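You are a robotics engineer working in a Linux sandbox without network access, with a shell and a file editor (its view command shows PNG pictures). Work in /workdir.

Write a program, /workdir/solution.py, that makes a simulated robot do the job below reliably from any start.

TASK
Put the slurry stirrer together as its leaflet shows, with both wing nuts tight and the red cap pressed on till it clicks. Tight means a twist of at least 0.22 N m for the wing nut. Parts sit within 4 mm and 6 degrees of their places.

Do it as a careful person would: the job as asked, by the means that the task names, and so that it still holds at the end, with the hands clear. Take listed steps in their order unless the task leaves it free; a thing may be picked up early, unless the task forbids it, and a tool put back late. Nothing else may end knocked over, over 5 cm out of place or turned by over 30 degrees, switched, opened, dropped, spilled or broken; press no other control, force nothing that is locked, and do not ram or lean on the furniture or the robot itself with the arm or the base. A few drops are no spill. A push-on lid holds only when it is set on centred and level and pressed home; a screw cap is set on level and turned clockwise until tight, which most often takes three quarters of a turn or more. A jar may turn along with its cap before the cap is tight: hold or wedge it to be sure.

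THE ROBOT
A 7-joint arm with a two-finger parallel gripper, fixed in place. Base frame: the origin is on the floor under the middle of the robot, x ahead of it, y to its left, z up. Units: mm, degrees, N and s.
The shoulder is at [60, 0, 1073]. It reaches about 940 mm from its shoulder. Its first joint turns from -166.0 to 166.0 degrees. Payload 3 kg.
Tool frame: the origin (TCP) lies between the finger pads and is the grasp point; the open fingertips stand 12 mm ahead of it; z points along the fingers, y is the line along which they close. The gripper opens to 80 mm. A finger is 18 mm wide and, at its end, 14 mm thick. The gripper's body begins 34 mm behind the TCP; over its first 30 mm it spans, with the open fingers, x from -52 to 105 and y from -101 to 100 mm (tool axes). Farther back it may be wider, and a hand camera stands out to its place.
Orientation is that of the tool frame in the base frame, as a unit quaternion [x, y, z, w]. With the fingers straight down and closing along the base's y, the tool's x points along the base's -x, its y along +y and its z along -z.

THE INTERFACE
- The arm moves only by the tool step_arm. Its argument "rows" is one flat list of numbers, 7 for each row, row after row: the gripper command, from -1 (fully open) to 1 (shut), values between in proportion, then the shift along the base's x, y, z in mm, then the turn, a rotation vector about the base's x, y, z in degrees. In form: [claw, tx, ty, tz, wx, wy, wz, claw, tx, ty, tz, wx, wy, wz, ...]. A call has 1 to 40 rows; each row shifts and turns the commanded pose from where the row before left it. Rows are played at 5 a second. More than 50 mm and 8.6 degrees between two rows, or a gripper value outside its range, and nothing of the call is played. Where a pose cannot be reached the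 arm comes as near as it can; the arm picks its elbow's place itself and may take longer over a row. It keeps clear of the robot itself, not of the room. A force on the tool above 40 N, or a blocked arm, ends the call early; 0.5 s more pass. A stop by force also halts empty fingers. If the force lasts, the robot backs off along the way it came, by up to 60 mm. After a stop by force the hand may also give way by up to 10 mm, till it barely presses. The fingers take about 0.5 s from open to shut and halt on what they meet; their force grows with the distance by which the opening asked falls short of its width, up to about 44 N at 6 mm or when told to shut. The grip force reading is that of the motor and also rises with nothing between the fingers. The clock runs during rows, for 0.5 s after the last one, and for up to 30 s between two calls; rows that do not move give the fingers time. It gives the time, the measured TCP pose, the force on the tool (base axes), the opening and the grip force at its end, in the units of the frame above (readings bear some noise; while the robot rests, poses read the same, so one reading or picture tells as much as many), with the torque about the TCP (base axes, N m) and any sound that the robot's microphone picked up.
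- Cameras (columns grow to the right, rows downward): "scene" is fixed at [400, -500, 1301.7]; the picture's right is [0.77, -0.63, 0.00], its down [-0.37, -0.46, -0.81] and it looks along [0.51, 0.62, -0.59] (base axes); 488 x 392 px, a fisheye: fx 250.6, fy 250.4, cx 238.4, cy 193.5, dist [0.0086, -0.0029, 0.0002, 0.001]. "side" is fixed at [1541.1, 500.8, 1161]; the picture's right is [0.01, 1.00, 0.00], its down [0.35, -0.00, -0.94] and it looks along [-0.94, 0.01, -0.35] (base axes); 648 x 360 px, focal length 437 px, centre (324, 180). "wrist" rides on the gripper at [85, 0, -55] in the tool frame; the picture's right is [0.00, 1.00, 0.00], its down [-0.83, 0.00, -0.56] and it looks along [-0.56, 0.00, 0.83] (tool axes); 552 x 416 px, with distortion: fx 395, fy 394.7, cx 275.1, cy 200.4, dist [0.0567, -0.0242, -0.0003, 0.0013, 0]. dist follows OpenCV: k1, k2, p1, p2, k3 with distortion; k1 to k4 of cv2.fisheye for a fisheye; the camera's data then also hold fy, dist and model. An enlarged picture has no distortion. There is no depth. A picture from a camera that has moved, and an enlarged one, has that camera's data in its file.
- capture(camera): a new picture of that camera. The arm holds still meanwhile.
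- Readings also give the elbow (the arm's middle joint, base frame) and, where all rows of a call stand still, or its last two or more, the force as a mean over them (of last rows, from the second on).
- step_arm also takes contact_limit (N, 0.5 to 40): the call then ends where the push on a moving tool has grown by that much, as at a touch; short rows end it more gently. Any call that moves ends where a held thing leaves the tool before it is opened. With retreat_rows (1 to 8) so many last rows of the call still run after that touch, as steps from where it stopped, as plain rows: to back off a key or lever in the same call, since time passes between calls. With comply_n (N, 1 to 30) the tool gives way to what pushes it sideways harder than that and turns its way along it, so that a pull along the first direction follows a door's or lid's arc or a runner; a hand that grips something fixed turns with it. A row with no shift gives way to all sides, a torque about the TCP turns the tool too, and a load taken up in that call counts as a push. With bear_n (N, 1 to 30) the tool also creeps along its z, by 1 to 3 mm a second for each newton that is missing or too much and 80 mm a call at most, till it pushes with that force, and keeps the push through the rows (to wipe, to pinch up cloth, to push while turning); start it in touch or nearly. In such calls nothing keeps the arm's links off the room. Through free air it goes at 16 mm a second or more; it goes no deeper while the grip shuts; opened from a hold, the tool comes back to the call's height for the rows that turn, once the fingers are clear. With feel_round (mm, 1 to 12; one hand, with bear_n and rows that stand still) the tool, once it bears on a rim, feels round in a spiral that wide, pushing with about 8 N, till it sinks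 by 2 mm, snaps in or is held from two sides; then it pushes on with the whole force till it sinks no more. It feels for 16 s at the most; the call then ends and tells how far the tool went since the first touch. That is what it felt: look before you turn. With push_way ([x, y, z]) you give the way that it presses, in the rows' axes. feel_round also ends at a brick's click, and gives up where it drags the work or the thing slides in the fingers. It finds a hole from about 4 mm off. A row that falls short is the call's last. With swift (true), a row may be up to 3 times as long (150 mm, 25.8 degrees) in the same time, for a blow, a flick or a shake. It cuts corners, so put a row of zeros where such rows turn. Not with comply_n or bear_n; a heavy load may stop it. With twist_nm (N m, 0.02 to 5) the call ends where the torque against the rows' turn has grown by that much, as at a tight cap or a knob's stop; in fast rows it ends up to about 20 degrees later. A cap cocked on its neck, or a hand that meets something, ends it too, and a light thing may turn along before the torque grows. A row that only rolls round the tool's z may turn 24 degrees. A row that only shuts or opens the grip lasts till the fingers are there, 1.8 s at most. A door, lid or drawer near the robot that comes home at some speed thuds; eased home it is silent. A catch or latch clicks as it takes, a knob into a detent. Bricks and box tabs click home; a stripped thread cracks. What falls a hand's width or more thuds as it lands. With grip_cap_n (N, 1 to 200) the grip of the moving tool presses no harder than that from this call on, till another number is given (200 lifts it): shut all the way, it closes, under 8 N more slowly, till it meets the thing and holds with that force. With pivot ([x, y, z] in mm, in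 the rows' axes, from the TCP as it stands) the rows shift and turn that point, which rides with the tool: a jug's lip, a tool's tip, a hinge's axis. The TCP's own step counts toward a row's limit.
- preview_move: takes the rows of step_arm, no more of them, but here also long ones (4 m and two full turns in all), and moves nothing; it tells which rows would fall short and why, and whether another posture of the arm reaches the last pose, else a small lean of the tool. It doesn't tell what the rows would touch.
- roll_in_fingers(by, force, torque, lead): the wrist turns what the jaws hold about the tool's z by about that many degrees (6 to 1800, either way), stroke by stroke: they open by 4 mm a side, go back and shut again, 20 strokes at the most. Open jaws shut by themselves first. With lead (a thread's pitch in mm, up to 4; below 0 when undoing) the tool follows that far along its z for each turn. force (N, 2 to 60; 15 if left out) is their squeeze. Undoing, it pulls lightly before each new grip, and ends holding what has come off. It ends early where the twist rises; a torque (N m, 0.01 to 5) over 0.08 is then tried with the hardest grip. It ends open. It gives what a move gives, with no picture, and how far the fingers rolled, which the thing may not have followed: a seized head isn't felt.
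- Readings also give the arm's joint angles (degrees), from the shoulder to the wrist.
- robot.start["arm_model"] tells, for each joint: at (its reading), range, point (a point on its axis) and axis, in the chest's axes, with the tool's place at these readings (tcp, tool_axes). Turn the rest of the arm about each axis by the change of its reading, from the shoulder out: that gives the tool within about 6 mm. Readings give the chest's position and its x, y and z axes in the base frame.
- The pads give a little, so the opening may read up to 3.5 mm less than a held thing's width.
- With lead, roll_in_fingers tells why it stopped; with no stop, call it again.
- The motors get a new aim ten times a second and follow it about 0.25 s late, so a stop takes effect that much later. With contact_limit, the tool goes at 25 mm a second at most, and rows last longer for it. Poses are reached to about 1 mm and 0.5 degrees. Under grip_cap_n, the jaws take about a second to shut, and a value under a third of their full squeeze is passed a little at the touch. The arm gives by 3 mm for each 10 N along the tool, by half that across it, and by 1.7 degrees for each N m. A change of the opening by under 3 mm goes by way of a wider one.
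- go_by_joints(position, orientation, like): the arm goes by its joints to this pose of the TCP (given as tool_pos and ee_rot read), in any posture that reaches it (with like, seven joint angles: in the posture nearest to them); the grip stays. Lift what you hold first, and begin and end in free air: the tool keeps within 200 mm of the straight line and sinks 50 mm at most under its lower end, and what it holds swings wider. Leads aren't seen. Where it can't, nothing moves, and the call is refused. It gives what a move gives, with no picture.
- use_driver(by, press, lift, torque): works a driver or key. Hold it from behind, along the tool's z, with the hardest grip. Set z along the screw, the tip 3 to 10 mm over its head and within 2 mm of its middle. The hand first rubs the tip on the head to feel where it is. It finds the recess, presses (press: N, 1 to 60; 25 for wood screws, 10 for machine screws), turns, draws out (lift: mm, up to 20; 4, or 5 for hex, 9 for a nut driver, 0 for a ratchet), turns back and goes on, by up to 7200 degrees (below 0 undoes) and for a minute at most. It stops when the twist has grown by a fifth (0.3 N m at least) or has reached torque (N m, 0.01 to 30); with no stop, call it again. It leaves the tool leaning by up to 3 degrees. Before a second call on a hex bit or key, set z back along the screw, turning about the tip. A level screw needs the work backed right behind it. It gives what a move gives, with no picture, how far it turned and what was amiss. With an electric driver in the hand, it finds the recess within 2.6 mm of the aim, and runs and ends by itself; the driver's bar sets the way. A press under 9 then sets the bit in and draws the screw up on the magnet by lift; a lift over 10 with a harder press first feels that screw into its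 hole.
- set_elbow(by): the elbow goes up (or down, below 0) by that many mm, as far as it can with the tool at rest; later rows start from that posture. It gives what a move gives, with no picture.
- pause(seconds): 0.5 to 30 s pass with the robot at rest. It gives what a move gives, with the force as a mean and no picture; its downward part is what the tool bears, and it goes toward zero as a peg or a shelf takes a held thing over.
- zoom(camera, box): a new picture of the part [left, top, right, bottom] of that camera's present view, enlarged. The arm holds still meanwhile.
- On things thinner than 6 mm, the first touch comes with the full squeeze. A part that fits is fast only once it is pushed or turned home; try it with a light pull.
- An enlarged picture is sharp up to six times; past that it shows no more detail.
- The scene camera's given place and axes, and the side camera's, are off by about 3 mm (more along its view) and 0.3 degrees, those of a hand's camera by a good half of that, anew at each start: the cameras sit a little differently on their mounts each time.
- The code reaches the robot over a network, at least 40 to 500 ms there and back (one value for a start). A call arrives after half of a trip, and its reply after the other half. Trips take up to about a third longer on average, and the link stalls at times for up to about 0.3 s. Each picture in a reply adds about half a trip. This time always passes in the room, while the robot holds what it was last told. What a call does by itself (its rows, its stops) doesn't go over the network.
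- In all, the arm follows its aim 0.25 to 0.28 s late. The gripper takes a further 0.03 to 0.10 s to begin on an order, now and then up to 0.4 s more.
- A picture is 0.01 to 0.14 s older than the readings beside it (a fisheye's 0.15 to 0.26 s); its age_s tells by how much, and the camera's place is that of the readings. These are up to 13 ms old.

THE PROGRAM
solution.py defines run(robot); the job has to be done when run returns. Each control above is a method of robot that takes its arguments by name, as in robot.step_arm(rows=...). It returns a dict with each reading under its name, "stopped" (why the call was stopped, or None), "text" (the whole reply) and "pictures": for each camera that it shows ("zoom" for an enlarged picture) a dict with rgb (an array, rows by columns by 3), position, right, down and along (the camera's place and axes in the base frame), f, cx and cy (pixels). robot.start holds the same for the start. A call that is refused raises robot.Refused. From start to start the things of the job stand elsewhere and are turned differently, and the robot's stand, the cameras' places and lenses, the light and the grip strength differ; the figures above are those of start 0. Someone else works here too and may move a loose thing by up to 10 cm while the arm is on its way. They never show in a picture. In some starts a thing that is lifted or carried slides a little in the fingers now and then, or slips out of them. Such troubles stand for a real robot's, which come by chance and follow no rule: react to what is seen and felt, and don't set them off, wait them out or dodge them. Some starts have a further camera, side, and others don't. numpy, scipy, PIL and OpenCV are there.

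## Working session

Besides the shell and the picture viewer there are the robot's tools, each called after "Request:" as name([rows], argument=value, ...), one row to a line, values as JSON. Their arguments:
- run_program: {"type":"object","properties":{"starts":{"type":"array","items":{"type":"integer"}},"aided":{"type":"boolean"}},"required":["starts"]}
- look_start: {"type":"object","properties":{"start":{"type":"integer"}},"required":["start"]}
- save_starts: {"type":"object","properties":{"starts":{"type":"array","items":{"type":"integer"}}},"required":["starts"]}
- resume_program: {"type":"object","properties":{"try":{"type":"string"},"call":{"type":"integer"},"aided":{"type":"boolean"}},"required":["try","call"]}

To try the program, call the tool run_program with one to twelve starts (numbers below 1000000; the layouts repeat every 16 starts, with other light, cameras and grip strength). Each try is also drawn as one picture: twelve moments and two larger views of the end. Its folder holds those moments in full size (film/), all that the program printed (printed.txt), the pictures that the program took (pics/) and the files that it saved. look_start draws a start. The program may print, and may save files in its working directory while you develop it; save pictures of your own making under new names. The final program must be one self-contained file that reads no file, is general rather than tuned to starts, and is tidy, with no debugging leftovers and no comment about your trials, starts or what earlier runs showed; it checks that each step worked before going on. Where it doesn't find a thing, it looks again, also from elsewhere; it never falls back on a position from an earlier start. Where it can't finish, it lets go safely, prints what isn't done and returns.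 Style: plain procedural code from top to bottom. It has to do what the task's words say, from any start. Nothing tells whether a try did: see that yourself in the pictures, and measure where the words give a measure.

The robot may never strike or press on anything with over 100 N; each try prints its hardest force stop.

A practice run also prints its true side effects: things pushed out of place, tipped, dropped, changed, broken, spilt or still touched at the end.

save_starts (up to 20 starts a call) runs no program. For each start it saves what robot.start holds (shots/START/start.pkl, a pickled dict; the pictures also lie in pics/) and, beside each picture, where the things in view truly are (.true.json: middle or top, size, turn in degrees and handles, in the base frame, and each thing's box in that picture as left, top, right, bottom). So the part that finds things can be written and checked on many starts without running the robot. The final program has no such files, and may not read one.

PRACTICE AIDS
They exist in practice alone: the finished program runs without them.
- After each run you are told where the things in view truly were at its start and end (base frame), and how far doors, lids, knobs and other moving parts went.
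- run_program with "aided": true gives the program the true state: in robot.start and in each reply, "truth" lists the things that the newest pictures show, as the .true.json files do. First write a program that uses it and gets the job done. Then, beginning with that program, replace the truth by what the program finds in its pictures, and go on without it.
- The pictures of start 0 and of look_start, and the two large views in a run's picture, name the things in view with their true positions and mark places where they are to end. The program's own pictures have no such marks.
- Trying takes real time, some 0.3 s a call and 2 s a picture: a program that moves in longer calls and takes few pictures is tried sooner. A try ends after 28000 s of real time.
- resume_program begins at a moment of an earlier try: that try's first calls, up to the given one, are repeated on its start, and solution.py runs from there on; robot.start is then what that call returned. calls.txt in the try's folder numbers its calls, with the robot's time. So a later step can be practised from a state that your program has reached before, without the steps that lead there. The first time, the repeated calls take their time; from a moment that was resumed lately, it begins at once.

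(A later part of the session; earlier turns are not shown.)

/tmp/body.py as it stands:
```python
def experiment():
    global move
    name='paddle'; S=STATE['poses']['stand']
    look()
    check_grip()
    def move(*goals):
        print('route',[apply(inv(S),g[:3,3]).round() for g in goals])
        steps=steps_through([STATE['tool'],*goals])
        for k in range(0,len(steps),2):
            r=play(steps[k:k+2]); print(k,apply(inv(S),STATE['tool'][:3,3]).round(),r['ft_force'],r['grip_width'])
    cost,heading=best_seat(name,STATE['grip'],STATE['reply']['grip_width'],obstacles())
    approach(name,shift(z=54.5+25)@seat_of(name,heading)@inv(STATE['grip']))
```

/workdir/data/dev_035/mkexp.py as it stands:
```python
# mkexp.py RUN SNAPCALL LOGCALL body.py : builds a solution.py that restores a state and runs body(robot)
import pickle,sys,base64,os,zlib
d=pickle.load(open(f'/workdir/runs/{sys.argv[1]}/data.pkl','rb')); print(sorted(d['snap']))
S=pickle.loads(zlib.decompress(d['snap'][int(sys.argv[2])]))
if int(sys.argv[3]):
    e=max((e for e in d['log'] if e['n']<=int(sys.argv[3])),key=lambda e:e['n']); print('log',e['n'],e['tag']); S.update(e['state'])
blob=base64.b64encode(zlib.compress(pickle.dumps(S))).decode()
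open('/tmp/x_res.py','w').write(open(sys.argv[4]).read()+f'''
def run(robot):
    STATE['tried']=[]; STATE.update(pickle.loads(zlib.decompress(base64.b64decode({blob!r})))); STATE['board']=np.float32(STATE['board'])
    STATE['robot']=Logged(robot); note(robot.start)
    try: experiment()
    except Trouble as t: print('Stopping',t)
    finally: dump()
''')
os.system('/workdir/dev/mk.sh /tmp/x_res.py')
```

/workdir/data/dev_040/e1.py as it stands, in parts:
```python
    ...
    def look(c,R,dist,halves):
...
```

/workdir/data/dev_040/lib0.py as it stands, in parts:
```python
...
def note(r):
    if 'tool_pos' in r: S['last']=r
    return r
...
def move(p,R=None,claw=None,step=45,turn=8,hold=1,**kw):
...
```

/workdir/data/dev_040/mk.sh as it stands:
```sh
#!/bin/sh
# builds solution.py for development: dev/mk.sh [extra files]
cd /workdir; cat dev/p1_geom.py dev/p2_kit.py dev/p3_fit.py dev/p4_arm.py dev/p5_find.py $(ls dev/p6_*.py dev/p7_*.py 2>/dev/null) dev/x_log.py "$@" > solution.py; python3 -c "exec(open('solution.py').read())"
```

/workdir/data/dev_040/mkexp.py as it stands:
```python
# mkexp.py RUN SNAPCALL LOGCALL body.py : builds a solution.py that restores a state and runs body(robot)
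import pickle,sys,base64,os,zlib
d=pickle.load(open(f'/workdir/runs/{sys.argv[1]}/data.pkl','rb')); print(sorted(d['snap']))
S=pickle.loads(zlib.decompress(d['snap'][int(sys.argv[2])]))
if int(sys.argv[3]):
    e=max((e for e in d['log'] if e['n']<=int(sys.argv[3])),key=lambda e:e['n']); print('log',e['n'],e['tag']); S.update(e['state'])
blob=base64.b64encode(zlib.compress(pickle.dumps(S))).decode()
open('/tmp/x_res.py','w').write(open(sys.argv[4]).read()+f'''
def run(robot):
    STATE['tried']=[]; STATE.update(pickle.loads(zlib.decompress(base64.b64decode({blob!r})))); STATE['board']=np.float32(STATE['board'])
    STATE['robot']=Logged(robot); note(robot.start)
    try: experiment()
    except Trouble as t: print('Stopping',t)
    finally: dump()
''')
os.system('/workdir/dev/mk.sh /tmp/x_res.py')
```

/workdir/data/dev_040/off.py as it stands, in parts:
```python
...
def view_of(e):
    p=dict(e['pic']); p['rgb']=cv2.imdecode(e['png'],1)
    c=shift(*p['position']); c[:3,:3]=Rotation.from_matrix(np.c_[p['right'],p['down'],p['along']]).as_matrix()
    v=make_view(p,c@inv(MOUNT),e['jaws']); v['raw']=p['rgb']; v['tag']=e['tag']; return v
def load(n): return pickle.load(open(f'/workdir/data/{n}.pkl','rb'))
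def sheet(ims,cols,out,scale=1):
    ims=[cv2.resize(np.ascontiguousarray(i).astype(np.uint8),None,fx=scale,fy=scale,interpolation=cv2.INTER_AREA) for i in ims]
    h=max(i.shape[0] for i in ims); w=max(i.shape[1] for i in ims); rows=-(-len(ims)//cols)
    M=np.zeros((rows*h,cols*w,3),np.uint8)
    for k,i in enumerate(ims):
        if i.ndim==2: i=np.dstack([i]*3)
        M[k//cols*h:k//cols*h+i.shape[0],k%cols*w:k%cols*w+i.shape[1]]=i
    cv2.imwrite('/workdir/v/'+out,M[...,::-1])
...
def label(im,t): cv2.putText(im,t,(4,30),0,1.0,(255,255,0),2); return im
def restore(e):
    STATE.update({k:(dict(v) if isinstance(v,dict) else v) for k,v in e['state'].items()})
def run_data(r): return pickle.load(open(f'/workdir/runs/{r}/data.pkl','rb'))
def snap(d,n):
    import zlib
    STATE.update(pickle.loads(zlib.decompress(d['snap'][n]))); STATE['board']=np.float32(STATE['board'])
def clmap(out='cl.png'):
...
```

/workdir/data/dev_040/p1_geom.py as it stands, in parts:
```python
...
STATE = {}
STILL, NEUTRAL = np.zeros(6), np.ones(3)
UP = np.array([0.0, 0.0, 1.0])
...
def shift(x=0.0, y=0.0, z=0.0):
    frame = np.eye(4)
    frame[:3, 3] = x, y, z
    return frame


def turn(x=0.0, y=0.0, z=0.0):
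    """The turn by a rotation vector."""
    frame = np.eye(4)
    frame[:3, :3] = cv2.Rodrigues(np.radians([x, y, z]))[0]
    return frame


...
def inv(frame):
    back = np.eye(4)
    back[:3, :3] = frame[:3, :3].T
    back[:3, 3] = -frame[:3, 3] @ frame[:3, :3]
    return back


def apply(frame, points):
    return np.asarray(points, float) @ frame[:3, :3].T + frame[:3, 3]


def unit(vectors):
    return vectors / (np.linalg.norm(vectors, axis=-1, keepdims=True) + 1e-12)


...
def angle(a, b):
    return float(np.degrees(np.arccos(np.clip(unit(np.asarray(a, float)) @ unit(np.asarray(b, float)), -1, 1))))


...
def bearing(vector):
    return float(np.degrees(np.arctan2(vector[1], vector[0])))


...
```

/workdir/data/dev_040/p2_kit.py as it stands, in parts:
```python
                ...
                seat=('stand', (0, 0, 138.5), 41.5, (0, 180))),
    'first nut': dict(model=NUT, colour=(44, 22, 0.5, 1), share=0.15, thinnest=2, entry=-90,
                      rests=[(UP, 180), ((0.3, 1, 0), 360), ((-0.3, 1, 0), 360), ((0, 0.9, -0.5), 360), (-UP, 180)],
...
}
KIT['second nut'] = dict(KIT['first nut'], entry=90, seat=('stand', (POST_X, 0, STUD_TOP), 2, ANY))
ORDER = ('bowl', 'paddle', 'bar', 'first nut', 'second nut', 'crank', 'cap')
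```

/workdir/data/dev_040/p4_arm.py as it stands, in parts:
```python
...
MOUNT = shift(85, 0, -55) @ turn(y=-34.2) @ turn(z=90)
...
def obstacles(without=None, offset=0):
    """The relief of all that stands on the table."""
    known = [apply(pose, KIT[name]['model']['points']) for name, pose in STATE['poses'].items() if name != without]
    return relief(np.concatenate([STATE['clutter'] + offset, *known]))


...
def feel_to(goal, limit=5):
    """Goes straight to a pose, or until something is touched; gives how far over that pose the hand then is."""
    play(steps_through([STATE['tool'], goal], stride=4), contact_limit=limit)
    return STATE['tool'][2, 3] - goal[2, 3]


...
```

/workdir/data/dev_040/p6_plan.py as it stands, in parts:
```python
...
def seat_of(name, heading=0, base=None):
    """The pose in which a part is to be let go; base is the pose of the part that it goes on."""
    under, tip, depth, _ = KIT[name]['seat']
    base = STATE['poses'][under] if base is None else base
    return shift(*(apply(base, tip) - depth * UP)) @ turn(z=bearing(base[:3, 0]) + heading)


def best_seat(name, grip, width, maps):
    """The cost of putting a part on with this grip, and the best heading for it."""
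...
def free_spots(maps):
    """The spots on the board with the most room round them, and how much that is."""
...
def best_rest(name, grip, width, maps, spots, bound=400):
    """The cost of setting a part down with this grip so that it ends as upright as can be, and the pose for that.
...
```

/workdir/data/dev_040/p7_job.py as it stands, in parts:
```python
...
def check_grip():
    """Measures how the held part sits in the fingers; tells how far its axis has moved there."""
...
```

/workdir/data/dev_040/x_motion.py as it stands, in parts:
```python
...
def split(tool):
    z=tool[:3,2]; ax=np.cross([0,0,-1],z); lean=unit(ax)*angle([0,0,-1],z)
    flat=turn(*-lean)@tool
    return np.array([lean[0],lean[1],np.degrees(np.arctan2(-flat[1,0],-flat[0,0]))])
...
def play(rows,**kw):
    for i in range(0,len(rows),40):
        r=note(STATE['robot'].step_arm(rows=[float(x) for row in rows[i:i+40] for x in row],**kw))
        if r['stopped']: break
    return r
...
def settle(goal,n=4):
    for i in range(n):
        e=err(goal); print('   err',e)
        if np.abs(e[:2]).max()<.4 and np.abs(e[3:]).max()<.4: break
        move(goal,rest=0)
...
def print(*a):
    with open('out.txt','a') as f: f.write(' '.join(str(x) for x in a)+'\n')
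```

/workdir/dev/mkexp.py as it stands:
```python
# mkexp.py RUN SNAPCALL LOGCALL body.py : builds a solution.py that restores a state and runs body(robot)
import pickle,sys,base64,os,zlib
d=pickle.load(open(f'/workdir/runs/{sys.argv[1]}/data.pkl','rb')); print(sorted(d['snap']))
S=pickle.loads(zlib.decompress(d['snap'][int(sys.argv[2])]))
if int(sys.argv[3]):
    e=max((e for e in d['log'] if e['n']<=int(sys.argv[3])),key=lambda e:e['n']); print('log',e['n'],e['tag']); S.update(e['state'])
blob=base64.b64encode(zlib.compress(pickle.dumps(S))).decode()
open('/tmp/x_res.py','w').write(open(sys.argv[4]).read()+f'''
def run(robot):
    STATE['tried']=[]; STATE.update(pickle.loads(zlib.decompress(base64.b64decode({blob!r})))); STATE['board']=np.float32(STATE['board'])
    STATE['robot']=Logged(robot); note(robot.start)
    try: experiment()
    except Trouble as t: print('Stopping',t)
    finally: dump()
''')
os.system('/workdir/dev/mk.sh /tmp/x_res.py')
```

View /workdir/v/a.png

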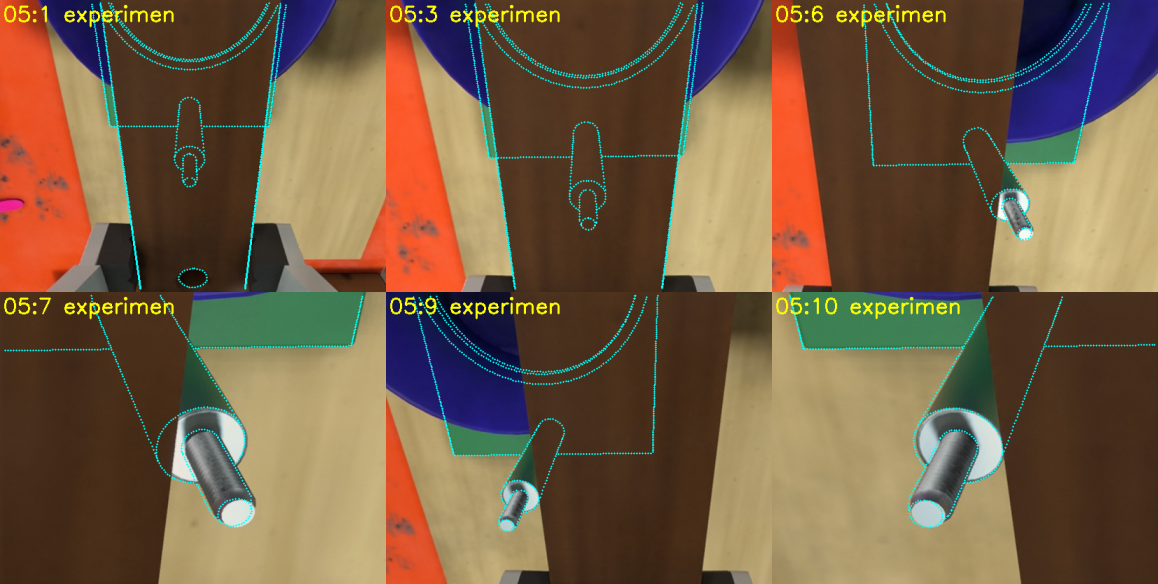

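```bash
cd /workdir && cat > /tmp/b2.py <<'EOF'
def experiment():
    import random
    random.seed(2)
    STATE['claw']=1.0; name='bar'; look()
    base=STATE['poses']['stand']
    cost,heading=best_seat(name,STATE['grip'],38,obstacles())
    for k in range(16):
        tool=seat_of(name,heading)@inv(STATE['grip']); hover=shift(z=66.5)@tool
        ax=unit(tool[:3,0]*[1,1,0]); ay=np.cross(UP,ax)
        holes=apply(seat_of(name,heading),[[-102,0,0],[102,0,0]]); holes=holes[np.argsort(np.linalg.norm(holes-tool[:3,3],axis=1))]
        def rel(D):
            dh=apply(D,holes)-holes; return np.array([dh[0]@ax,dh[0]@ay,dh[1]@ay])
        o=apply(turn(z=random.uniform(0,360)),[[1,1.5,2,2.8][k//4],0,0])
        goal=shift(*o)@tool
        move(shift(z=47)@goal)
        settle(shift(z=26)@goal,0.4)
        a=rel(STATE['tool']@inv(tool)); t0=STATE['reply']['time_s']
        if k%2==0:
            r=play([[0,0,-2,0,0,0]]*16,comply_n=1.5,contact_limit=10)
        else:
            r=play([STILL]*3,bear_n=8,feel_round=4,push_way=[0,0,-1])
        print('try',['comply','feel'][k%2],a,'->',rel(STATE['tool']@inv(tool)),'z',STATE['tool'][2,3]-tool[2,3],r['ft_force'],r['ft_torque'],r['time_s']-t0,(r['stopped'] or '')[:100],[l[:200] for l in r['text'].split('\n') if 'feel' in l or 'felt' in l])
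        feel_to(shift(z=30-(STATE['tool'][2,3]-tool[2,3]))@STATE['tool'],15)
        move(hover); check_grip()
EOF
python3 dev/mkexp.py 041_start205 144 159 /tmp/b2.py
```

```text
[82, 113, 114, 143, 144, 174, 175, 294, 297, 415, 416, 447, 448, 481]
log 159 ('aim', 'insert', 'put_on', 'fit_part', 'persist')
```

Request:
resume_program(try="041_start205", call=159, aided=true)

```text
start 205: the program ran to its end; ended at 498 s after 137 calls; force stops 0; side effects: stir bridge is still touched; picture: runs/043_start205/film.png
truly, at the start (base frame, mm): small stirrer bowl middle [188.0, 636.0, 795.0], turned -45.0 degrees; stirrer paddle middle [598.0, 415.0, 817.0], turned -76.0 degrees; bridge bar middle [235.0, 370.0, 766.0], turned -43.0 degrees; crank middle [424.0, 260.0, 782.0], turned -55.0 degrees; wing nut middle [83.0, 386.0, 763.0], turned -32.0 degrees; wing nut middle [206.0, 261.0, 763.0], turned -42.0 degrees; shaft cap middle [404.0, 161.0, 768.0], turned -50.0 degrees; stirrer stand middle [342.0, 476.0, 819.0], turned -45.0 degrees; plywood work board middle [306.0, 441.0, 754.0], turned -45.0 degrees; stirrer leaflet middle [776.0, 89.0, 883.0], turned -26.0 degrees; charcoal lump middle [785.0, 455.0, 754.0], turned 135.0 degrees
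truly, at the end (base frame, mm): small stirrer bowl middle [342.0, 476.0, 807.0], turned -16.0 degrees; stirrer paddle middle [342.0, 476.0, 836.0], turned -40.0 degrees; bridge bar middle [341.0, 476.0, 930.0], turned -45.0 degrees; crank middle [424.0, 260.0, 782.0], turned -55.0 degrees; wing nut middle [83.0, 386.0, 763.0], turned -32.0 degrees; wing nut middle [206.0, 261.0, 763.0], turned -42.0 degrees; stirrer stand middle [340.0, 474.0, 819.0], turned -43.0 degrees; plywood work board middle [306.0, 441.0, 754.0], turned -45.0 degrees; pink serving spoon middle [377.0, 844.0, 757.0], turned 53.0 degrees; low brown carton middle [-30.0, 783.0, 797.0], turned 135.0 degrees; shallow starch tray middle [604.0, 766.0, 767.0], turned 130.0 degrees
```

```bash
cd /workdir && grep -v "^ *[0-9]* *[0-9]*    >" runs/043_start205/out.txt | sed 's/  */ /g' | cut -c1-330
```

```text
 7 277 try comply [1.14 0.74 0.47] -> [ 0.11 0.13 -0.55] z 19.55 [0.0, -0.5, -1.1] [0.04, 0.09, 0.01] 1.80 stopped in row 7: the force on the tool changed by as much as was asked; the commanded pose now lies []
 10 279 bar in hand [ 0.01 -0.01 -0.1 0.08 0.05 0.01] score 0.79
 14 301 try feel [0.84 0.37 0.1 ] -> [-0.38 -6.49 -2.69] z -1.35 [2.1, 9.2, 2.0] [0.03, -0.17, -0.16] 18.80 []
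 17 304 bar in hand [-0.32 -0.53 1.99 -0.07 -1.6 -0.35] score 0.72
 23 311 try comply [-0.92 0.15 0.78] -> [-0.45 0.02 0.26] z 22.22 [-0.7, -0.2, 0.4] [-0.01, 0.02, -0.08] 1.70 stopped in row 6: the force on the tool changed by as much as was asked; the commanded pose now lies []
 26 313 bar in hand [ 0.04 0.06 -0.1 -0.1 0.06 0.01] score 0.72
 32 336 try feel [-0.33 1.47 2.13] -> [ 1.68 -5.92 0.07] z -2.05 [-1.1, -1.5, 0.5] [0.06, 0.07, 0.02] 17.90 stopped in row 3: it sank and bears again, or is held from two sides; the commanded pose is now the []
 35 339 bar in hand [-1.2 0.31 2.47 -0.28 -2.55 0.12] score 0.73
 41 346 try comply [1.71 0.18 1.25] -> [0.93 0.06 0.6 ] z 22.21 [0.0, -0.1, -0.8] [0.05, 0.07, -0.01] 1.70 stopped in row 6: the force on the tool changed by as much as was asked; the commanded pose now lies []
 44 348 bar in hand [-0.04 0.15 -0.17 -0.5 0.13 -0.05] score 0.73
 50 362 try feel [ 0.74 -1.39 -0.96] -> [ 1.46 -5.71 0.6 ] z -0.81 [-0.5, -0.5, 0.0] [0.07, 0.07, 0.0] 8.30 stopped in row 3: it sank and bears again, or is held from two sides; the commanded pose is now the []
 53 365 bar in hand [ 0.08 0.82 -0.5 -0.39 0.26 0.4 ] score 0.72
 56 369 try comply [ 0.54 -1.46 -0.65] -> [ 0.4 -0.92 0.27] z 22.23 [-0.1, -0.4, 0.4] [0.03, 0.07, -0.02] 1.60 stopped in row 5: the force on the tool changed by as much as was asked; the commanded pose now lies []
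 59 371 bar in hand [-0.06 0.05 0.02 -0.24 0.01 -0.03] score 0.72
 65 386 try feel [-0.75 0.56 1.42] -> [ 1.22 -5.3 -0.73] z -0.93 [0.7, -0.4, -0.7] [0.05, 0.07, 0.01] 9.90 stopped in row 3: it sank and bears again, or is held from two sides; the commanded pose is now the []
 68 389 bar in hand [-0.52 -0.59 1.13 -0.22 -0.87 -0.43] score 0.72
 74 396 try comply [ 0.7 -1.9 -2.13] -> [ 0.16 -1.76 -1.96] z 22.33 [0.4, 0.1, 1.3] [0.05, 0.08, -0.01] 1.60 stopped in row 6: the force on the tool changed by as much as was asked; the commanded pose now lies []
 77 398 bar in hand [0.01 0.01 0. 0.02 0. 0.01] score 0.72
 80 405 try feel [-0.14 -2.17 -2.11] -> [ 0.34 -5.24 -1.18] z 2.69 [-0.5, -1.0, -0.3] [0.12, 0.06, 0.01] 5.50 stopped in row 3: it sank and bears again, or is held from two sides; the commanded pose is now the []
 83 408 bar in hand [-0.97 0.08 3.19 0.46 -0.06 0.19] score 0.75
 89 415 try comply [-1.2 -2.38 -2.31] -> [-0.89 -1.82 -1.37] z 22.16 [1.2, -0.4, -0.3] [0.06, 0.1, 0.05] 1.60 stopped in row 6: the force on the tool changed by as much as was asked; the commanded pose now lies []
 92 417 bar in hand [ 0.02 -0.04 -0.07 0.36 0.12 0.1 ] score 0.77
 98 435 try feel [-0.58 1.74 3.01] -> [ 0.97 -5.56 -1.15] z -1.01 [0.3, -1.2, 0.8] [0.09, 0.1, 0.0] 12.70 stopped in row 3: it sank and bears again, or is held from two sides; the commanded pose is now the []
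 101 438 bar in hand [ 0.45 0.09 -1.52 0.21 0.86 0.11] score 0.75
 106 444 try comply [-2.93 -0.84 -1.32] -> [-2.5 -0.56 -0.63] z 22.24 [0.0, -1.0, -0.1] [0.0, 0.01, 0.0] 1.70 stopped in row 6: the force on the tool changed by as much as was asked; the commanded pose now lies []
 109 446 bar in hand [ 0.04 0.05 -0.36 -0.19 0.24 -0.02] score 0.74
 115 461 try feel [-2.52 0.14 1.81] -> [-0.19 -5.08 0.4 ] z -0.90 [0.6, -0.7, -0.2] [0.07, 0.04, -0.02] 9.50 stopped in row 3: it sank and bears again, or is held from two sides; the commanded pose is now the []
 118 464 bar in hand [ 0.27 0.45 -0.52 0.18 0.32 0.34] score 0.75
 124 471 try comply [ 0.88 -1.59 -3.19] -> [ 0.15 -1.54 -1.47] z 22.00 [0.6, 0.5, -0.4] [0.02, 0.08, -0.02] 1.60 stopped in row 6: the force on the tool changed by as much as was asked; the commanded pose now lies []
 127 473 bar in hand [-1.63 -0.12 4.54 -0.01 -2.81 -0.08] score 0.74
 133 496 try feel [2.28 2.09 1.3 ] -> [2.18 3.32 2.23] z 21.70 [-2.3, 0.2, 5.4] [0.11, 0.19, -0.05] 17.40 []
 136 498 bar in hand [ 0.58 0.11 -1.57 -0.23 0.93 -0.01] score 0.75
```

```bash
cd /workdir && cat > /tmp/b3.py <<'EOF'
def experiment():
    STATE['claw']=1.0; name='bar'; look()
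    base=STATE['poses']['stand']
    cost,heading=best_seat(name,STATE['grip'],38,obstacles())
    for ox,oy,of in ((0,0,0),(1.2,0,0),(0,1.2,1.2),(-1.2,-1.2,0),(0,0,1.5),(0,0,-1.5),(0,0,3.5),(2.5,0,0),(0,-2.5,0)):
        tool=seat_of(name,heading)@inv(STATE['grip']); hover=shift(z=66.5)@tool
        ax=unit(tool[:3,0]*[1,1,0]); ay=np.cross(UP,ax); A=np.array([ax,ay,UP])
        holes=apply(seat_of(name,heading),[[-102,0,0],[102,0,0]]); holes=holes[np.argsort(np.linalg.norm(holes-tool[:3,3],axis=1))]
        def rel(D):
            dh=apply(D,holes)-holes; return np.array([dh[0]@ax,dh[0]@ay,dh[1]@ay])
        goal=shift(*(holes[0]+(ox-0.2)*ax+(oy-0.3)*ay))@turn(z=np.degrees((of-oy)/204))@shift(*-holes[0])@tool
        move(shift(z=47)@goal)
        settle(shift(z=24.5)@goal,0.25)
        r=note(STATE['robot'].pause(seconds=0.5)); F0=np.array(r['mean force']); T0=np.array(r['ft_torque'])
        print('case',ox,oy,of,rel(STATE['tool']@inv(tool)))
        for k in range(7):
            r=play([[0,0,-1.5,0,0,0],STILL,STILL,STILL])
            F=A@(np.array(r['mean force'])-F0); T=A@(np.array(r['ft_torque'])-T0)
            print('  z',round(STATE['tool'][2,3]-tool[2,3],1),rel(STATE['tool']@inv(tool)).round(1),'F',F.round(1),'T',T)
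            if np.linalg.norm(F)>13: break
        feel_to(shift(z=30-(STATE['tool'][2,3]-tool[2,3]))@STATE['tool'],15)
        move(hover); check_grip()
EOF
python3 dev/mkexp.py 041_start205 144 159 /tmp/b3.py
```

```text
[82, 113, 114, 143, 144, 174, 175, 294, 297, 415, 416, 447, 448, 481]
log 159 ('aim', 'insert', 'put_on', 'fit_part', 'persist')
```

Request:
resume_program(try="041_start205", call=159, aided=true)

```text
start 205: the program ran to its end; ended at 435 s after 145 calls; force stops 0; side effects: stir bridge is still touched; picture: runs/044_start205/film.png
truly, at the start (base frame, mm): small stirrer bowl middle [188.0, 636.0, 795.0], turned -45.0 degrees; stirrer paddle middle [598.0, 415.0, 817.0], turned -76.0 degrees; bridge bar middle [235.0, 370.0, 766.0], turned -43.0 degrees; crank middle [424.0, 260.0, 782.0], turned -55.0 degrees; wing nut middle [83.0, 386.0, 763.0], turned -32.0 degrees; wing nut middle [206.0, 261.0, 763.0], turned -42.0 degrees; shaft cap middle [404.0, 161.0, 768.0], turned -50.0 degrees; stirrer stand middle [342.0, 476.0, 819.0], turned -45.0 degrees; plywood work board middle [306.0, 441.0, 754.0], turned -45.0 degrees; stirrer leaflet middle [776.0, 89.0, 883.0], turned -26.0 degrees; charcoal lump middle [785.0, 455.0, 754.0], turned 135.0 degrees
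truly, at the end (base frame, mm): small stirrer bowl middle [341.0, 476.0, 807.0], turned -23.0 degrees; stirrer paddle middle [342.0, 476.0, 836.0], turned -45.0 degrees; bridge bar middle [340.0, 476.0, 930.0], turned -46.0 degrees; crank middle [424.0, 260.0, 782.0], turned -55.0 degrees; wing nut middle [83.0, 386.0, 763.0], turned -32.0 degrees; wing nut middle [206.0, 261.0, 763.0], turned -42.0 degrees; stirrer stand middle [342.0, 476.0, 819.0], turned -45.0 degrees; plywood work board middle [306.0, 441.0, 754.0], turned -45.0 degrees; pink serving spoon middle [377.0, 844.0, 757.0], turned 53.0 degrees; low brown carton middle [-30.0, 783.0, 797.0], turned 135.0 degrees; shallow starch tray middle [604.0, 766.0, 767.0], turned 130.0 degrees
```

```bash
cd /workdir && grep -v "^ *[0-9]* *[0-9]*    >" runs/044_start205/out.txt | sed 's/  */ /g' | cut -d' ' -f4- | cut -c1-130
```

```text
case 0 0 0 [-0.63 0.1 -0.17]
z 23.30 [-0.6 0.3 0. ] F [ 0.2 -0.2 0.3] T [-0.04 -0.03 -0.03]
z 21.90 [-0.4 0. -0.3] F [ 0.6 -0.3 -0.1] T [ 0. -0.04 -0.05]
z 20.60 [-0.6 0.2 -0.1] F [ 0.1 -0.6 -0. ] T [-0.03 -0. -0.02]
z 20.30 [-0.5 -0. 0.2] F [ 1.1 -2.1 4.4] T [-0.09 -0.02 0.02]
z 16.30 [-0.4 0.1 -0.2] F [ 2.8 -4.1 5.2] T [-0.05 -0.04 -0.01]
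z 14.70 [-0.3 0. -0.2] F [ 0.1 -0.1 0.3] T [-0.01 0.02 -0.02]
z 14.40 [-0.3 0. -0.2] F [-0.1 -0.4 -0.2] T [-0.03 -0.01 0.01]
bar in hand [-0.01 -0.02 0.13 0.21 -0.1 0.03] score 0.80
case 1.20 0 0 [ 1.53 -0.03 -0.79]
z 23.70 [ 1.2 0.1 -0.7] F [-0.2 0.4 -0. ] T [0.01 0.02 0.03]
z 21.90 [ 1.2 0.1 -0.7] F [-0. 0.4 -0.1] T [ 0.01 -0.04 -0.01]
z 20.60 [ 1.7 0.7 -0.6] F [-1.1 -0.2 0. ] T [-0.03 -0.01 -0.05]
z 20.20 [0.8 1.1 0.3] F [-0. -2.3 2.8] T [-0.04 0.09 0.06]
z 20.00 [0.7 0.9 0.1] F [ 0.2 -1.9 4.7] T [-0.07 0.06 0.03]
z 19.70 [ 0.6 0.7 -0.1] F [ 0.9 -2.9 7.6] T [-0.11 0.08 0.08]
z 15.50 [ 0.5 0.2 -0.6] F [-0.2 -0.4 -0.4] T [0.01 0.02 0.04]
bar in hand [-0.03 -0. 0.05 0.13 -0.03 0.03] score 0.79
case 0 1.20 1.20 [-0.66 1.92 2.89]
z 23.60 [0.1 1.1 2.1] F [-0.4 -0.2 0.2] T [-0.04 -0. 0.05]
z 20.90 [0.3 1.1 1.5] F [ 0.2 -0.4 0.8] T [-0.04 -0.18 -0.07]
z 20.80 [0.2 1.4 2. ] F [-1. -2.7 3.3] T [-0.06 -0.28 -0.24]
z 20.70 [0.2 1.4 1.8] F [ 0.9 -6.2 8.1] T [-0.18 -0.27 -0.22]
z 20.60 [0.1 1.4 1.8] F [ 2.7 -5.7 10.2] T [-0.16 -0.29 -0.22]
z 20.50 [0. 1.5 1.8] F [ 2.1 -7.6 12.5] T [-0.2 -0.31 -0.18]
bar in hand [ 0.22 0.09 -0.72 0.02 0.44 0.06] score 0.80
case -1.20 -1.20 0 [-0.97 -1.28 0.03]
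z 22.40 [-1. -1.3 0. ] F [-0.4 0.3 -0.1] T [-0. 0.04 0.02]
z 21.00 [ 0.5 -1.2 0.1] F [-0.5 -0.3 -0.5] T [-0.02 -0.04 0.04]
z 19.60 [ 0.4 -1.3 -0. ] F [-0.2 0. -0.1] T [-0. 0.01 0.03]
z 19.00 [ 1.1 -1.2 0.1] F [-1.8 1.8 0.3] T [ 0.04 0.04 -0.02]
z 16.40 [ 0.4 -1.5 -0.2] F [-1. 2.4 0. ] T [ 0.01 -0.01 -0.04]
z 15.90 [ 0.4 -1.5 -0.2] F [-0.5 0.7 -0.1] T [0.02 0.01 0.03]
z 14.50 [ 0.2 -1.5 -0.2] F [ 0.8 2.2 -0.6] T [ 0.02 -0.05 -0.01]
bar in hand [-0.05 0.02 0.04 -0.11 -0.01 -0.01] score 0.80
case 0 0 1.50 [ 0.43 -0.48 1.73]
z 23.00 [ 0.3 -0.5 1.7] F [-0.3 -0.1 0.2] T [ 0. -0.04 0.01]
z 21.80 [-1. -0.6 1.6] F [-0.3 -0.3 0.5] T [-0.04 -0.07 -0.02]
z 20.90 [0. 0. 1.3] F [-0.2 -0.6 1. ] T [-0.03 -0.18 -0.1 ]
z 19.00 [ 0.2 -0.3 1.5] F [-0.2 -0.2 0.3] T [-0.06 -0.08 -0.08]
z 17.20 [ 0.4 -0.5 1.4] F [-0.3 0. 0.1] T [-0.06 -0.04 0.01]
z 15.40 [0.3 0.7 1.3] F [ 0.1 -0.9 0.2] T [-0.04 -0.02 -0.16]
z 14.10 [0.5 0.5 1.1] F [-0. -0.8 0.2] T [-0.07 -0.03 -0.19]
bar in hand [ 0.06 0.03 -0.18 0.09 0.1 0.04] score 0.80
case 0 0 -1.50 [-0.68 -0.39 -2.73]
z 23.20 [ 0. 0.3 -2. ] F [-0.2 0. 0. ] T [ 0.03 0.03 -0.05]
z 21.90 [-0.6 -0.2 -1.6] F [0.1 0.5 0.7] T [ 0.04 -0.13 0.07]
z 21.10 [ 0.5 -0.8 -1.5] F [-0.3 1. 1.2] T [ 0.06 -0.2 0.17]
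z 17.80 [ 0.2 -1.2 -1.8] F [0.5 2.4 1.6] T [ 0.1 -0.3 0.22]
z 16.40 [-0.7 -0.5 -1.9] F [ 0.4 0.9 -0. ] T [0.05 0.02 0.13]
z 15.30 [-0.6 -0.3 -1.7] F [0.2 0.6 0.1] T [ 0.04 -0.04 0.12]
z 14.00 [-0.7 -0.3 -2.3] F [-0.1 0.6 0.3] T [ 0.04 -0.02 0.07]
bar in hand [ 0.47 -0.26 -1.74 0.14 1.07 -0.13] score 0.78
case 0 0 3.50 [-0.56 -0.54 2.93]
z 22.80 [-0.4 -0.8 2.6] F [ 0.3 -0.7 0.5] T [-0.04 -0.03 -0.13]
z 21.80 [-0.1 -1. 2.5] F [ 0.6 -1.1 1.5] T [-0.05 -0.16 -0.12]
z 20.30 [ 0.1 -1.2 2.3] F [ 0.1 -0.9 1.9] T [-0.04 -0.27 -0.09]
z 18.90 [ 0.4 -1.1 2.4] F [-1. -1.4 1.8] T [-0.02 -0.22 -0.15]
z 17.40 [ 0.2 -1.2 2.3] F [-0.7 -0. 2. ] T [ 0. -0.24 -0.11]
z 15.50 [-0.2 -1.4 2.1] F [ 0.5 -0. 1.8] T [-0.03 -0.24 -0.19]
z 14.50 [-1.1 -0.4 2.2] F [ 1.9 -1.7 1.3] T [-0.03 -0.23 -0.25]
bar in hand [ 0.54 0.46 -3.14 -0.71 1.87 0.15] score 0.80
case 2.50 0 0 [ 1.74 0.04 -0.37]
z 23.00 [ 2.1 -0.7 -1.1] F [-0.5 0.3 0.6] T [ 0.04 -0.15 0.03]
z 21.20 [ 2. -0.7 -0.7] F [-2.1 0.3 1.9] T [ 0. -0.37 0.1 ]
z 21.00 [ 1.8 -0.5 -0.9] F [-1.8 0.5 3.1] T [ 0.03 -0.34 0.06]
z 20.80 [ 1.7 -0.6 -0.6] F [-2.8 1.8 5. ] T [ 0.06 -0.31 0.04]
z 17.20 [ 1. -0.8 -1.3] F [-2.5 1. 0.2] T [ 0.05 -0.01 0.02]
z 15.50 [ 1.3 -0.4 -0.9] F [-2.2 -0.7 0.1] T [-0.03 -0.04 0.06]
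z 14.50 [ 0.9 0.2 -0.2] F [-3.1 -1.3 0.4] T [-0.01 -0.06 0.01]
bar in hand [-0.34 0.01 2.04 -0.14 -1.22 -0.02] score 0.80
case 0 -2.50 0 [ 0.32 -1.5 -0.1 ]
z 23.00 [ 0.3 -1.6 -0.2] F [-0.3 -0.2 0.1] T [-0.03 0.06 0. ]
z 22.00 [ 0.7 -2.3 -1. ] F [-0.1 0.2 -0.5] T [-0.03 0.03 -0.02]
z 20.80 [-0.4 -1.1 0.3] F [-0.4 0.2 -0. ] T [0.01 0. 0.01]
z 18.10 [-0.2 -1.3 0.5] F [ 0.2 -0.4 -0.4] T [ 0.01 -0.07 -0.19]
z 16.80 [ 0.4 -1.2 0.5] F [-0.1 -1.2 0.2] T [-0.01 -0.08 -0.23]
z 15.20 [ 0.5 -1.4 0.9] F [-0.3 -1. 0.2] T [-0.01 -0.07 -0.19]
z 12.50 [ 0.6 -1.3 0.9] F [-0.4 -1. 0.2] T [ 0.01 -0.05 -0.18]
bar in hand [-0.08 0.21 0.66 0.02 -0.41 0.14] score 0.80
```

```bash
cd /workdir && python3 - <<'EOF'
import glob,re,collections
S=collections.defaultdict(list)
for f in sorted(glob.glob('runs/0[2-4]*/out.txt')):
    r=f.split('/')[1]
    if not '026'<=r[:3]<='041': continue
    cur=None
    for l in open(f):
        m=re.match(r'\s*\d+\s+\d+ (.*) insert \[(.*?)\] short (\S+)',l)
        if m:
            first=np0=all(float(x)==0 for x in m[2].split())
            if first: cur=[r]; S[m[1].split()[-1]].append(cur)
            cur.append(round(float(m[3])))
for k,v in S.items():
    print(k,len(v),'first-time',sum(len(c)==2 and c[1]>=-4 and c[1]<5 for c in v))
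    print('   ',[c for c in v if not(len(c)==2 and c[1]>=-4 and c[1]<5)])
EOF
grep -h "The " runs/0[23][0-9]*/out.txt runs/040*/printed.txt | sed 's/^ *[0-9]* *[0-9]* //; s/first nut/nut/; s/second nut/nut/' | sort | uniq -c | sort -rn | head -40
```

```text
bowl 31 first-time 31
    []
paddle 32 first-time 31
    [['027_start36', 3, 3, 3, 4, 3, 3, 3, 4, 3, 4, 4, 4, 4]]
bar 31 first-time 19
    [['026_start42', 22, 20, 19, 23, 21, 23, 7, 9, 10, 9, 6, 9, 0], ['027_start36', 20, 21, 20, 23, 0], ['027_start40', 9, 0], ['029_start44', 22, 14, 11, 11, 11, 8, 0], ['029_start47', 20, 21, 5, 6, 4], ['032_start83', 20, 20, 21, 21, -1], ['032_start85', 21, 23, 0], ['032_start90', 20, 20, -1], ['035_start98', 20, 20, 1], ['037_start100', 20, 19, 20, 21, 6, 3], ['041_start205', 21, 0], ['041_start210', 22, 0]]
nut 66 first-time 66
    []
crank 27 first-time 27
    []
cap 26 first-time 26
    []
     37 The stirrer is put together.
     26 The nut: it slipped out of the fingers.
     15 The nut: it is no longer where it was.
     14 The crank: it slipped out of the fingers.
     10 The bar: the stand is no longer where it was.
      9 The bowl: it slipped out of the fingers.
      8 The paddle: it lay too tight to be grasped, and was dragged aside.
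      8 The nut: there is no room to take hold of it.
      7 The crank: there is no room to take hold of it.
      7 The crank: it is nowhere to be seen.
      7 The cap: it slipped out of the fingers.
      6 The bar: the hand met something on its way down.
      6 The bar: it slipped out of the fingers.
      5 The paddle: it slipped out of the fingers.
      5 The nut: the hand met something on its way down.
      5 The nut: it is nowhere to be seen.
      4 The paddle: there is no room to take hold of it.
      4 The nut: the thread did not catch.
      4 The nut: it does not sit in the fingers as it should.
      4 The bowl: it is nowhere to be seen.
      4 The bar: there is no room to take hold of it.
      3 The paddle: it is no longer where it was.
      3 The nut: something was in the way.
      3 The nut: it turned as the fingers closed.
      2 The crank: the paddle is no longer where it was.
      2 The bowl: it is no longer where it was.
      2 The bar: it is no longer where it was.
      1 The paddle: the hand met something on its way down.
      1 The nut: it has shifted in the fingers.
      1 The crank: the hand met something on its way down.
      1 The crank: something was in the way.
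      1 The crank: it has shifted in the fingers.
      1 The crank: it does not sit in the fingers as it should.
      1 The bowl: something was in the way.
      1 The bar: it lay too tight to be grasped, and was dragged aside.
      1 The bar: it does not go on.
```

```bash
cd /workdir && cat > /tmp/t1.py <<'EOF'
exec(open('/workdir/dev/off.py').read())
d=run_data('041_start205'); snap(d,144)
e=max((e for e in d['log'] if e['n']<=159),key=lambda e:e['n']); restore(e); STATE['tool']=view_of(e)['tool']
maps=obstacles(); S=STATE['poses']['stand']
spots=free_spots(maps); print([(apply(inv(S),s).round(),round(r)) for s,r in spots])
for t in (0,10,20,-10,-20):
    g=shift(z=5)@turn(y=t)@shift(z=-5)@STATE['grip']
    c,goal=best_rest('bar',g,38,maps,spots); print(t,c,None if goal is None else ((inv(S)@goal)[:3,3].round(),bearing((inv(S)@goal)[:3,0]),angle(goal[:3,2],UP),apply(inv(S),(goal@inv(g))[:3,3]).round()))
    if t==0 and goal is not None: STATE['poses']['bar']=goal
print(apply(inv(S),[81,566,812]))
clmap()
EOF
python3 /tmp/t1.py; cat runs/040_start205/printed.txt | head -20; tail -40 runs/040_start205/calls.txt | cut -c1-100 | tail -5
```

```text
[(array([-216., -120.,    0.]), 105), (array([-223.,  -48.,    0.]), 100), (array([-224.,   23.,    0.]), 95), (array([223.,  21.,  -0.]), 88), (array([-151., -148.,    0.]), 80), (array([ -79., -152.,    0.]), 73), (array([  40., -152.,    0.]), 71), (array([ 110., -152.,    0.]), 69)]
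0 24.257969869403496 (array([-151., -148.,    0.]), -14.871859521507133, 0.00016198315988853916, array([-239., -124.,   17.]))
10 21.060321493219096 (array([-151., -148.,    0.]), -14.871859521507133, 0.00016198315988853916, array([-238., -125.,   17.]))
20 24.005038852710253 (array([-151., -148.,    0.]), -14.871859521507133, 0.00016198315988853916, array([-238., -125.,   17.]))
-10 27.49408567682111 (array([ -79., -152.,    0.]), -14.871859521507133, 0.00016198315988853916, array([-168., -128.,   17.]))
-20 30.483297559571692 (array([ -79., -152.,    0.]), -14.871859521507133, 0.00016198315988853916, array([-169., -128.,   16.]))
[-248.07 -122.2    53.01]
The bowl: it slipped out of the fingers.
The bar: it does not go on.
The bar: the hand met something on its way down.
The bar: the hand met something on its way down.
The bar: the hand met something on its way down.
The bar: the hand met something on its way down.
The bar: the hand met something on its way down.
The bar: the hand met something on its way down.
Stopping: the bar could not be dealt with.
Not done: bar, first nut, second nut, crank, cap
323 488.6 s step_arm
324 492.1 s step_arm
325 493.4 s step_arm
326 494.4 s step_arm
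327 495.6 s step_arm
```

View /workdir/v/cl.png

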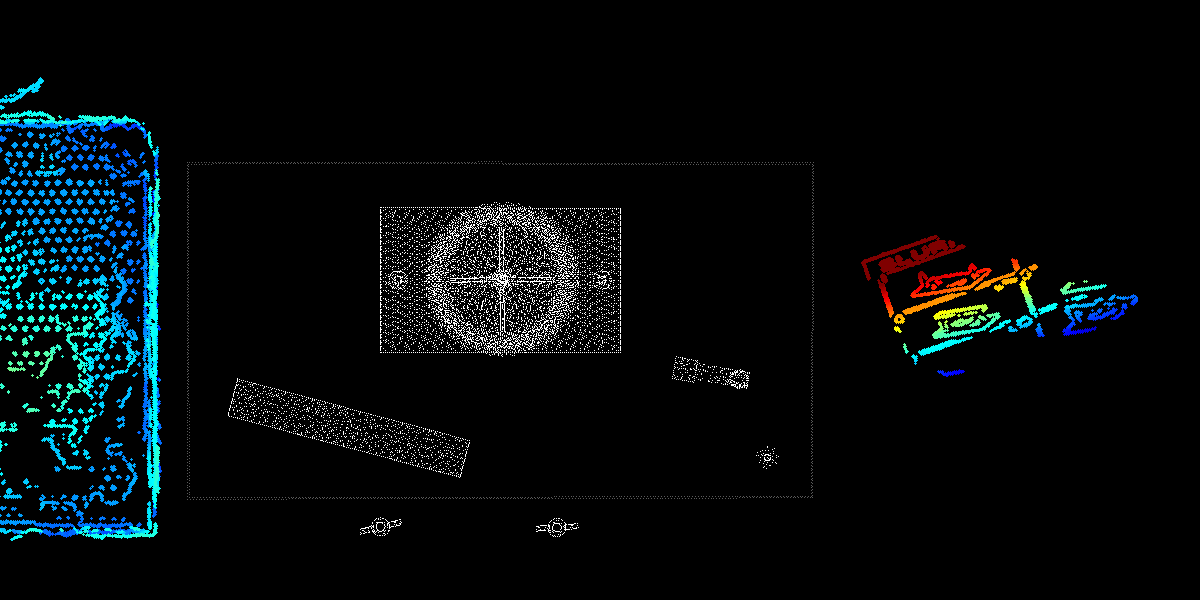

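```bash
cd /workdir && ls data/p205 | grep -v json | tail -22 | tr '\n' ' '; python3 - <<'EOF'
exec(open('/workdir/dev/off.py').read())
import glob,json
fs=sorted(glob.glob('/workdir/data/p205/*zoom*.png'))[-12:]
S=shift(342,476,759)@turn(z=-45)
ims=[]
for f in fs:
    j=json.load(open(f[:-4]+'.json')); c=shift(*j['position']); c[:3,:3]=Rotation.from_matrix(np.c_[j['right'],j['down'],j['along']]).as_matrix()
    T=inv(S)@c@inv(MOUNT)
    print(f.split('/')[-1],T[:3,3].round(),'z',T[:3,2],'x',T[:3,0],round(j['f']))
    ims.append(label(cv2.imread(f)[...,::-1].copy(),f.split('/')[-1][:3]))
sheet(ims,4,'a.png',0.6)
EOF
```

```text
166_zoom.png 168_zoom.png 169_zoom.png 175_zoom.png 182_zoom.png 186_zoom.png 187_zoom.png 199_zoom.png 200_zoom.png 202_zoom.png 203_zoom.png 210_zoom.png 220_zoom.png 223_zoom.png 224_zoom.png 259_zoom.png 261_zoom.png 262_zoom.png 296_zoom.png 298_zoom.png 300_zoom.png 301_zoom.png 203_zoom.png [ 48. -81. 280.] z [ 0. -0. -1.] x [ 0.5  -0.87  0.  ] 974
210_zoom.png [ -90. -153.   67.] z [ 0.13 -0.02 -0.99] x [0.99 0.04 0.13] 432
220_zoom.png [ -97. -150.   47.] z [ 0.13 -0.02 -0.99] x [0.99 0.04 0.13] 401
223_zoom.png [-90.   4. 177.] z [ 0.13 -0.   -0.99] x [ 0.99 -0.    0.13] 401
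224_zoom.png [-90.   4. 177.] z [ 0.13 -0.   -0.99] x [ 0.99 -0.    0.13] 489
259_zoom.png [-89.  -1. 178.] z [ 0.13 -0.   -0.99] x [0.99 0.   0.13] 401
261_zoom.png [-92.   1. 178.] z [-0.07 -0.01 -1.  ] x [ 1.   -0.01 -0.07] 401
262_zoom.png [-92.   1. 178.] z [-0.07 -0.01 -1.  ] x [ 1.   -0.01 -0.07] 401
296_zoom.png [-91.   2. 177.] z [-0.07 -0.   -1.  ] x [ 1.   -0.   -0.07] 401
298_zoom.png [-92.   0. 178.] z [-0.25  0.01 -0.97] x [ 0.97 -0.   -0.25] 401
300_zoom.png [-98.   0. 176.] z [-0.24  0.   -0.97] x [ 0.97 -0.   -0.24] 401
301_zoom.png [-98.   0. 176.] z [-0.24  0.   -0.97] x [ 0.97 -0.   -0.24] 401
```

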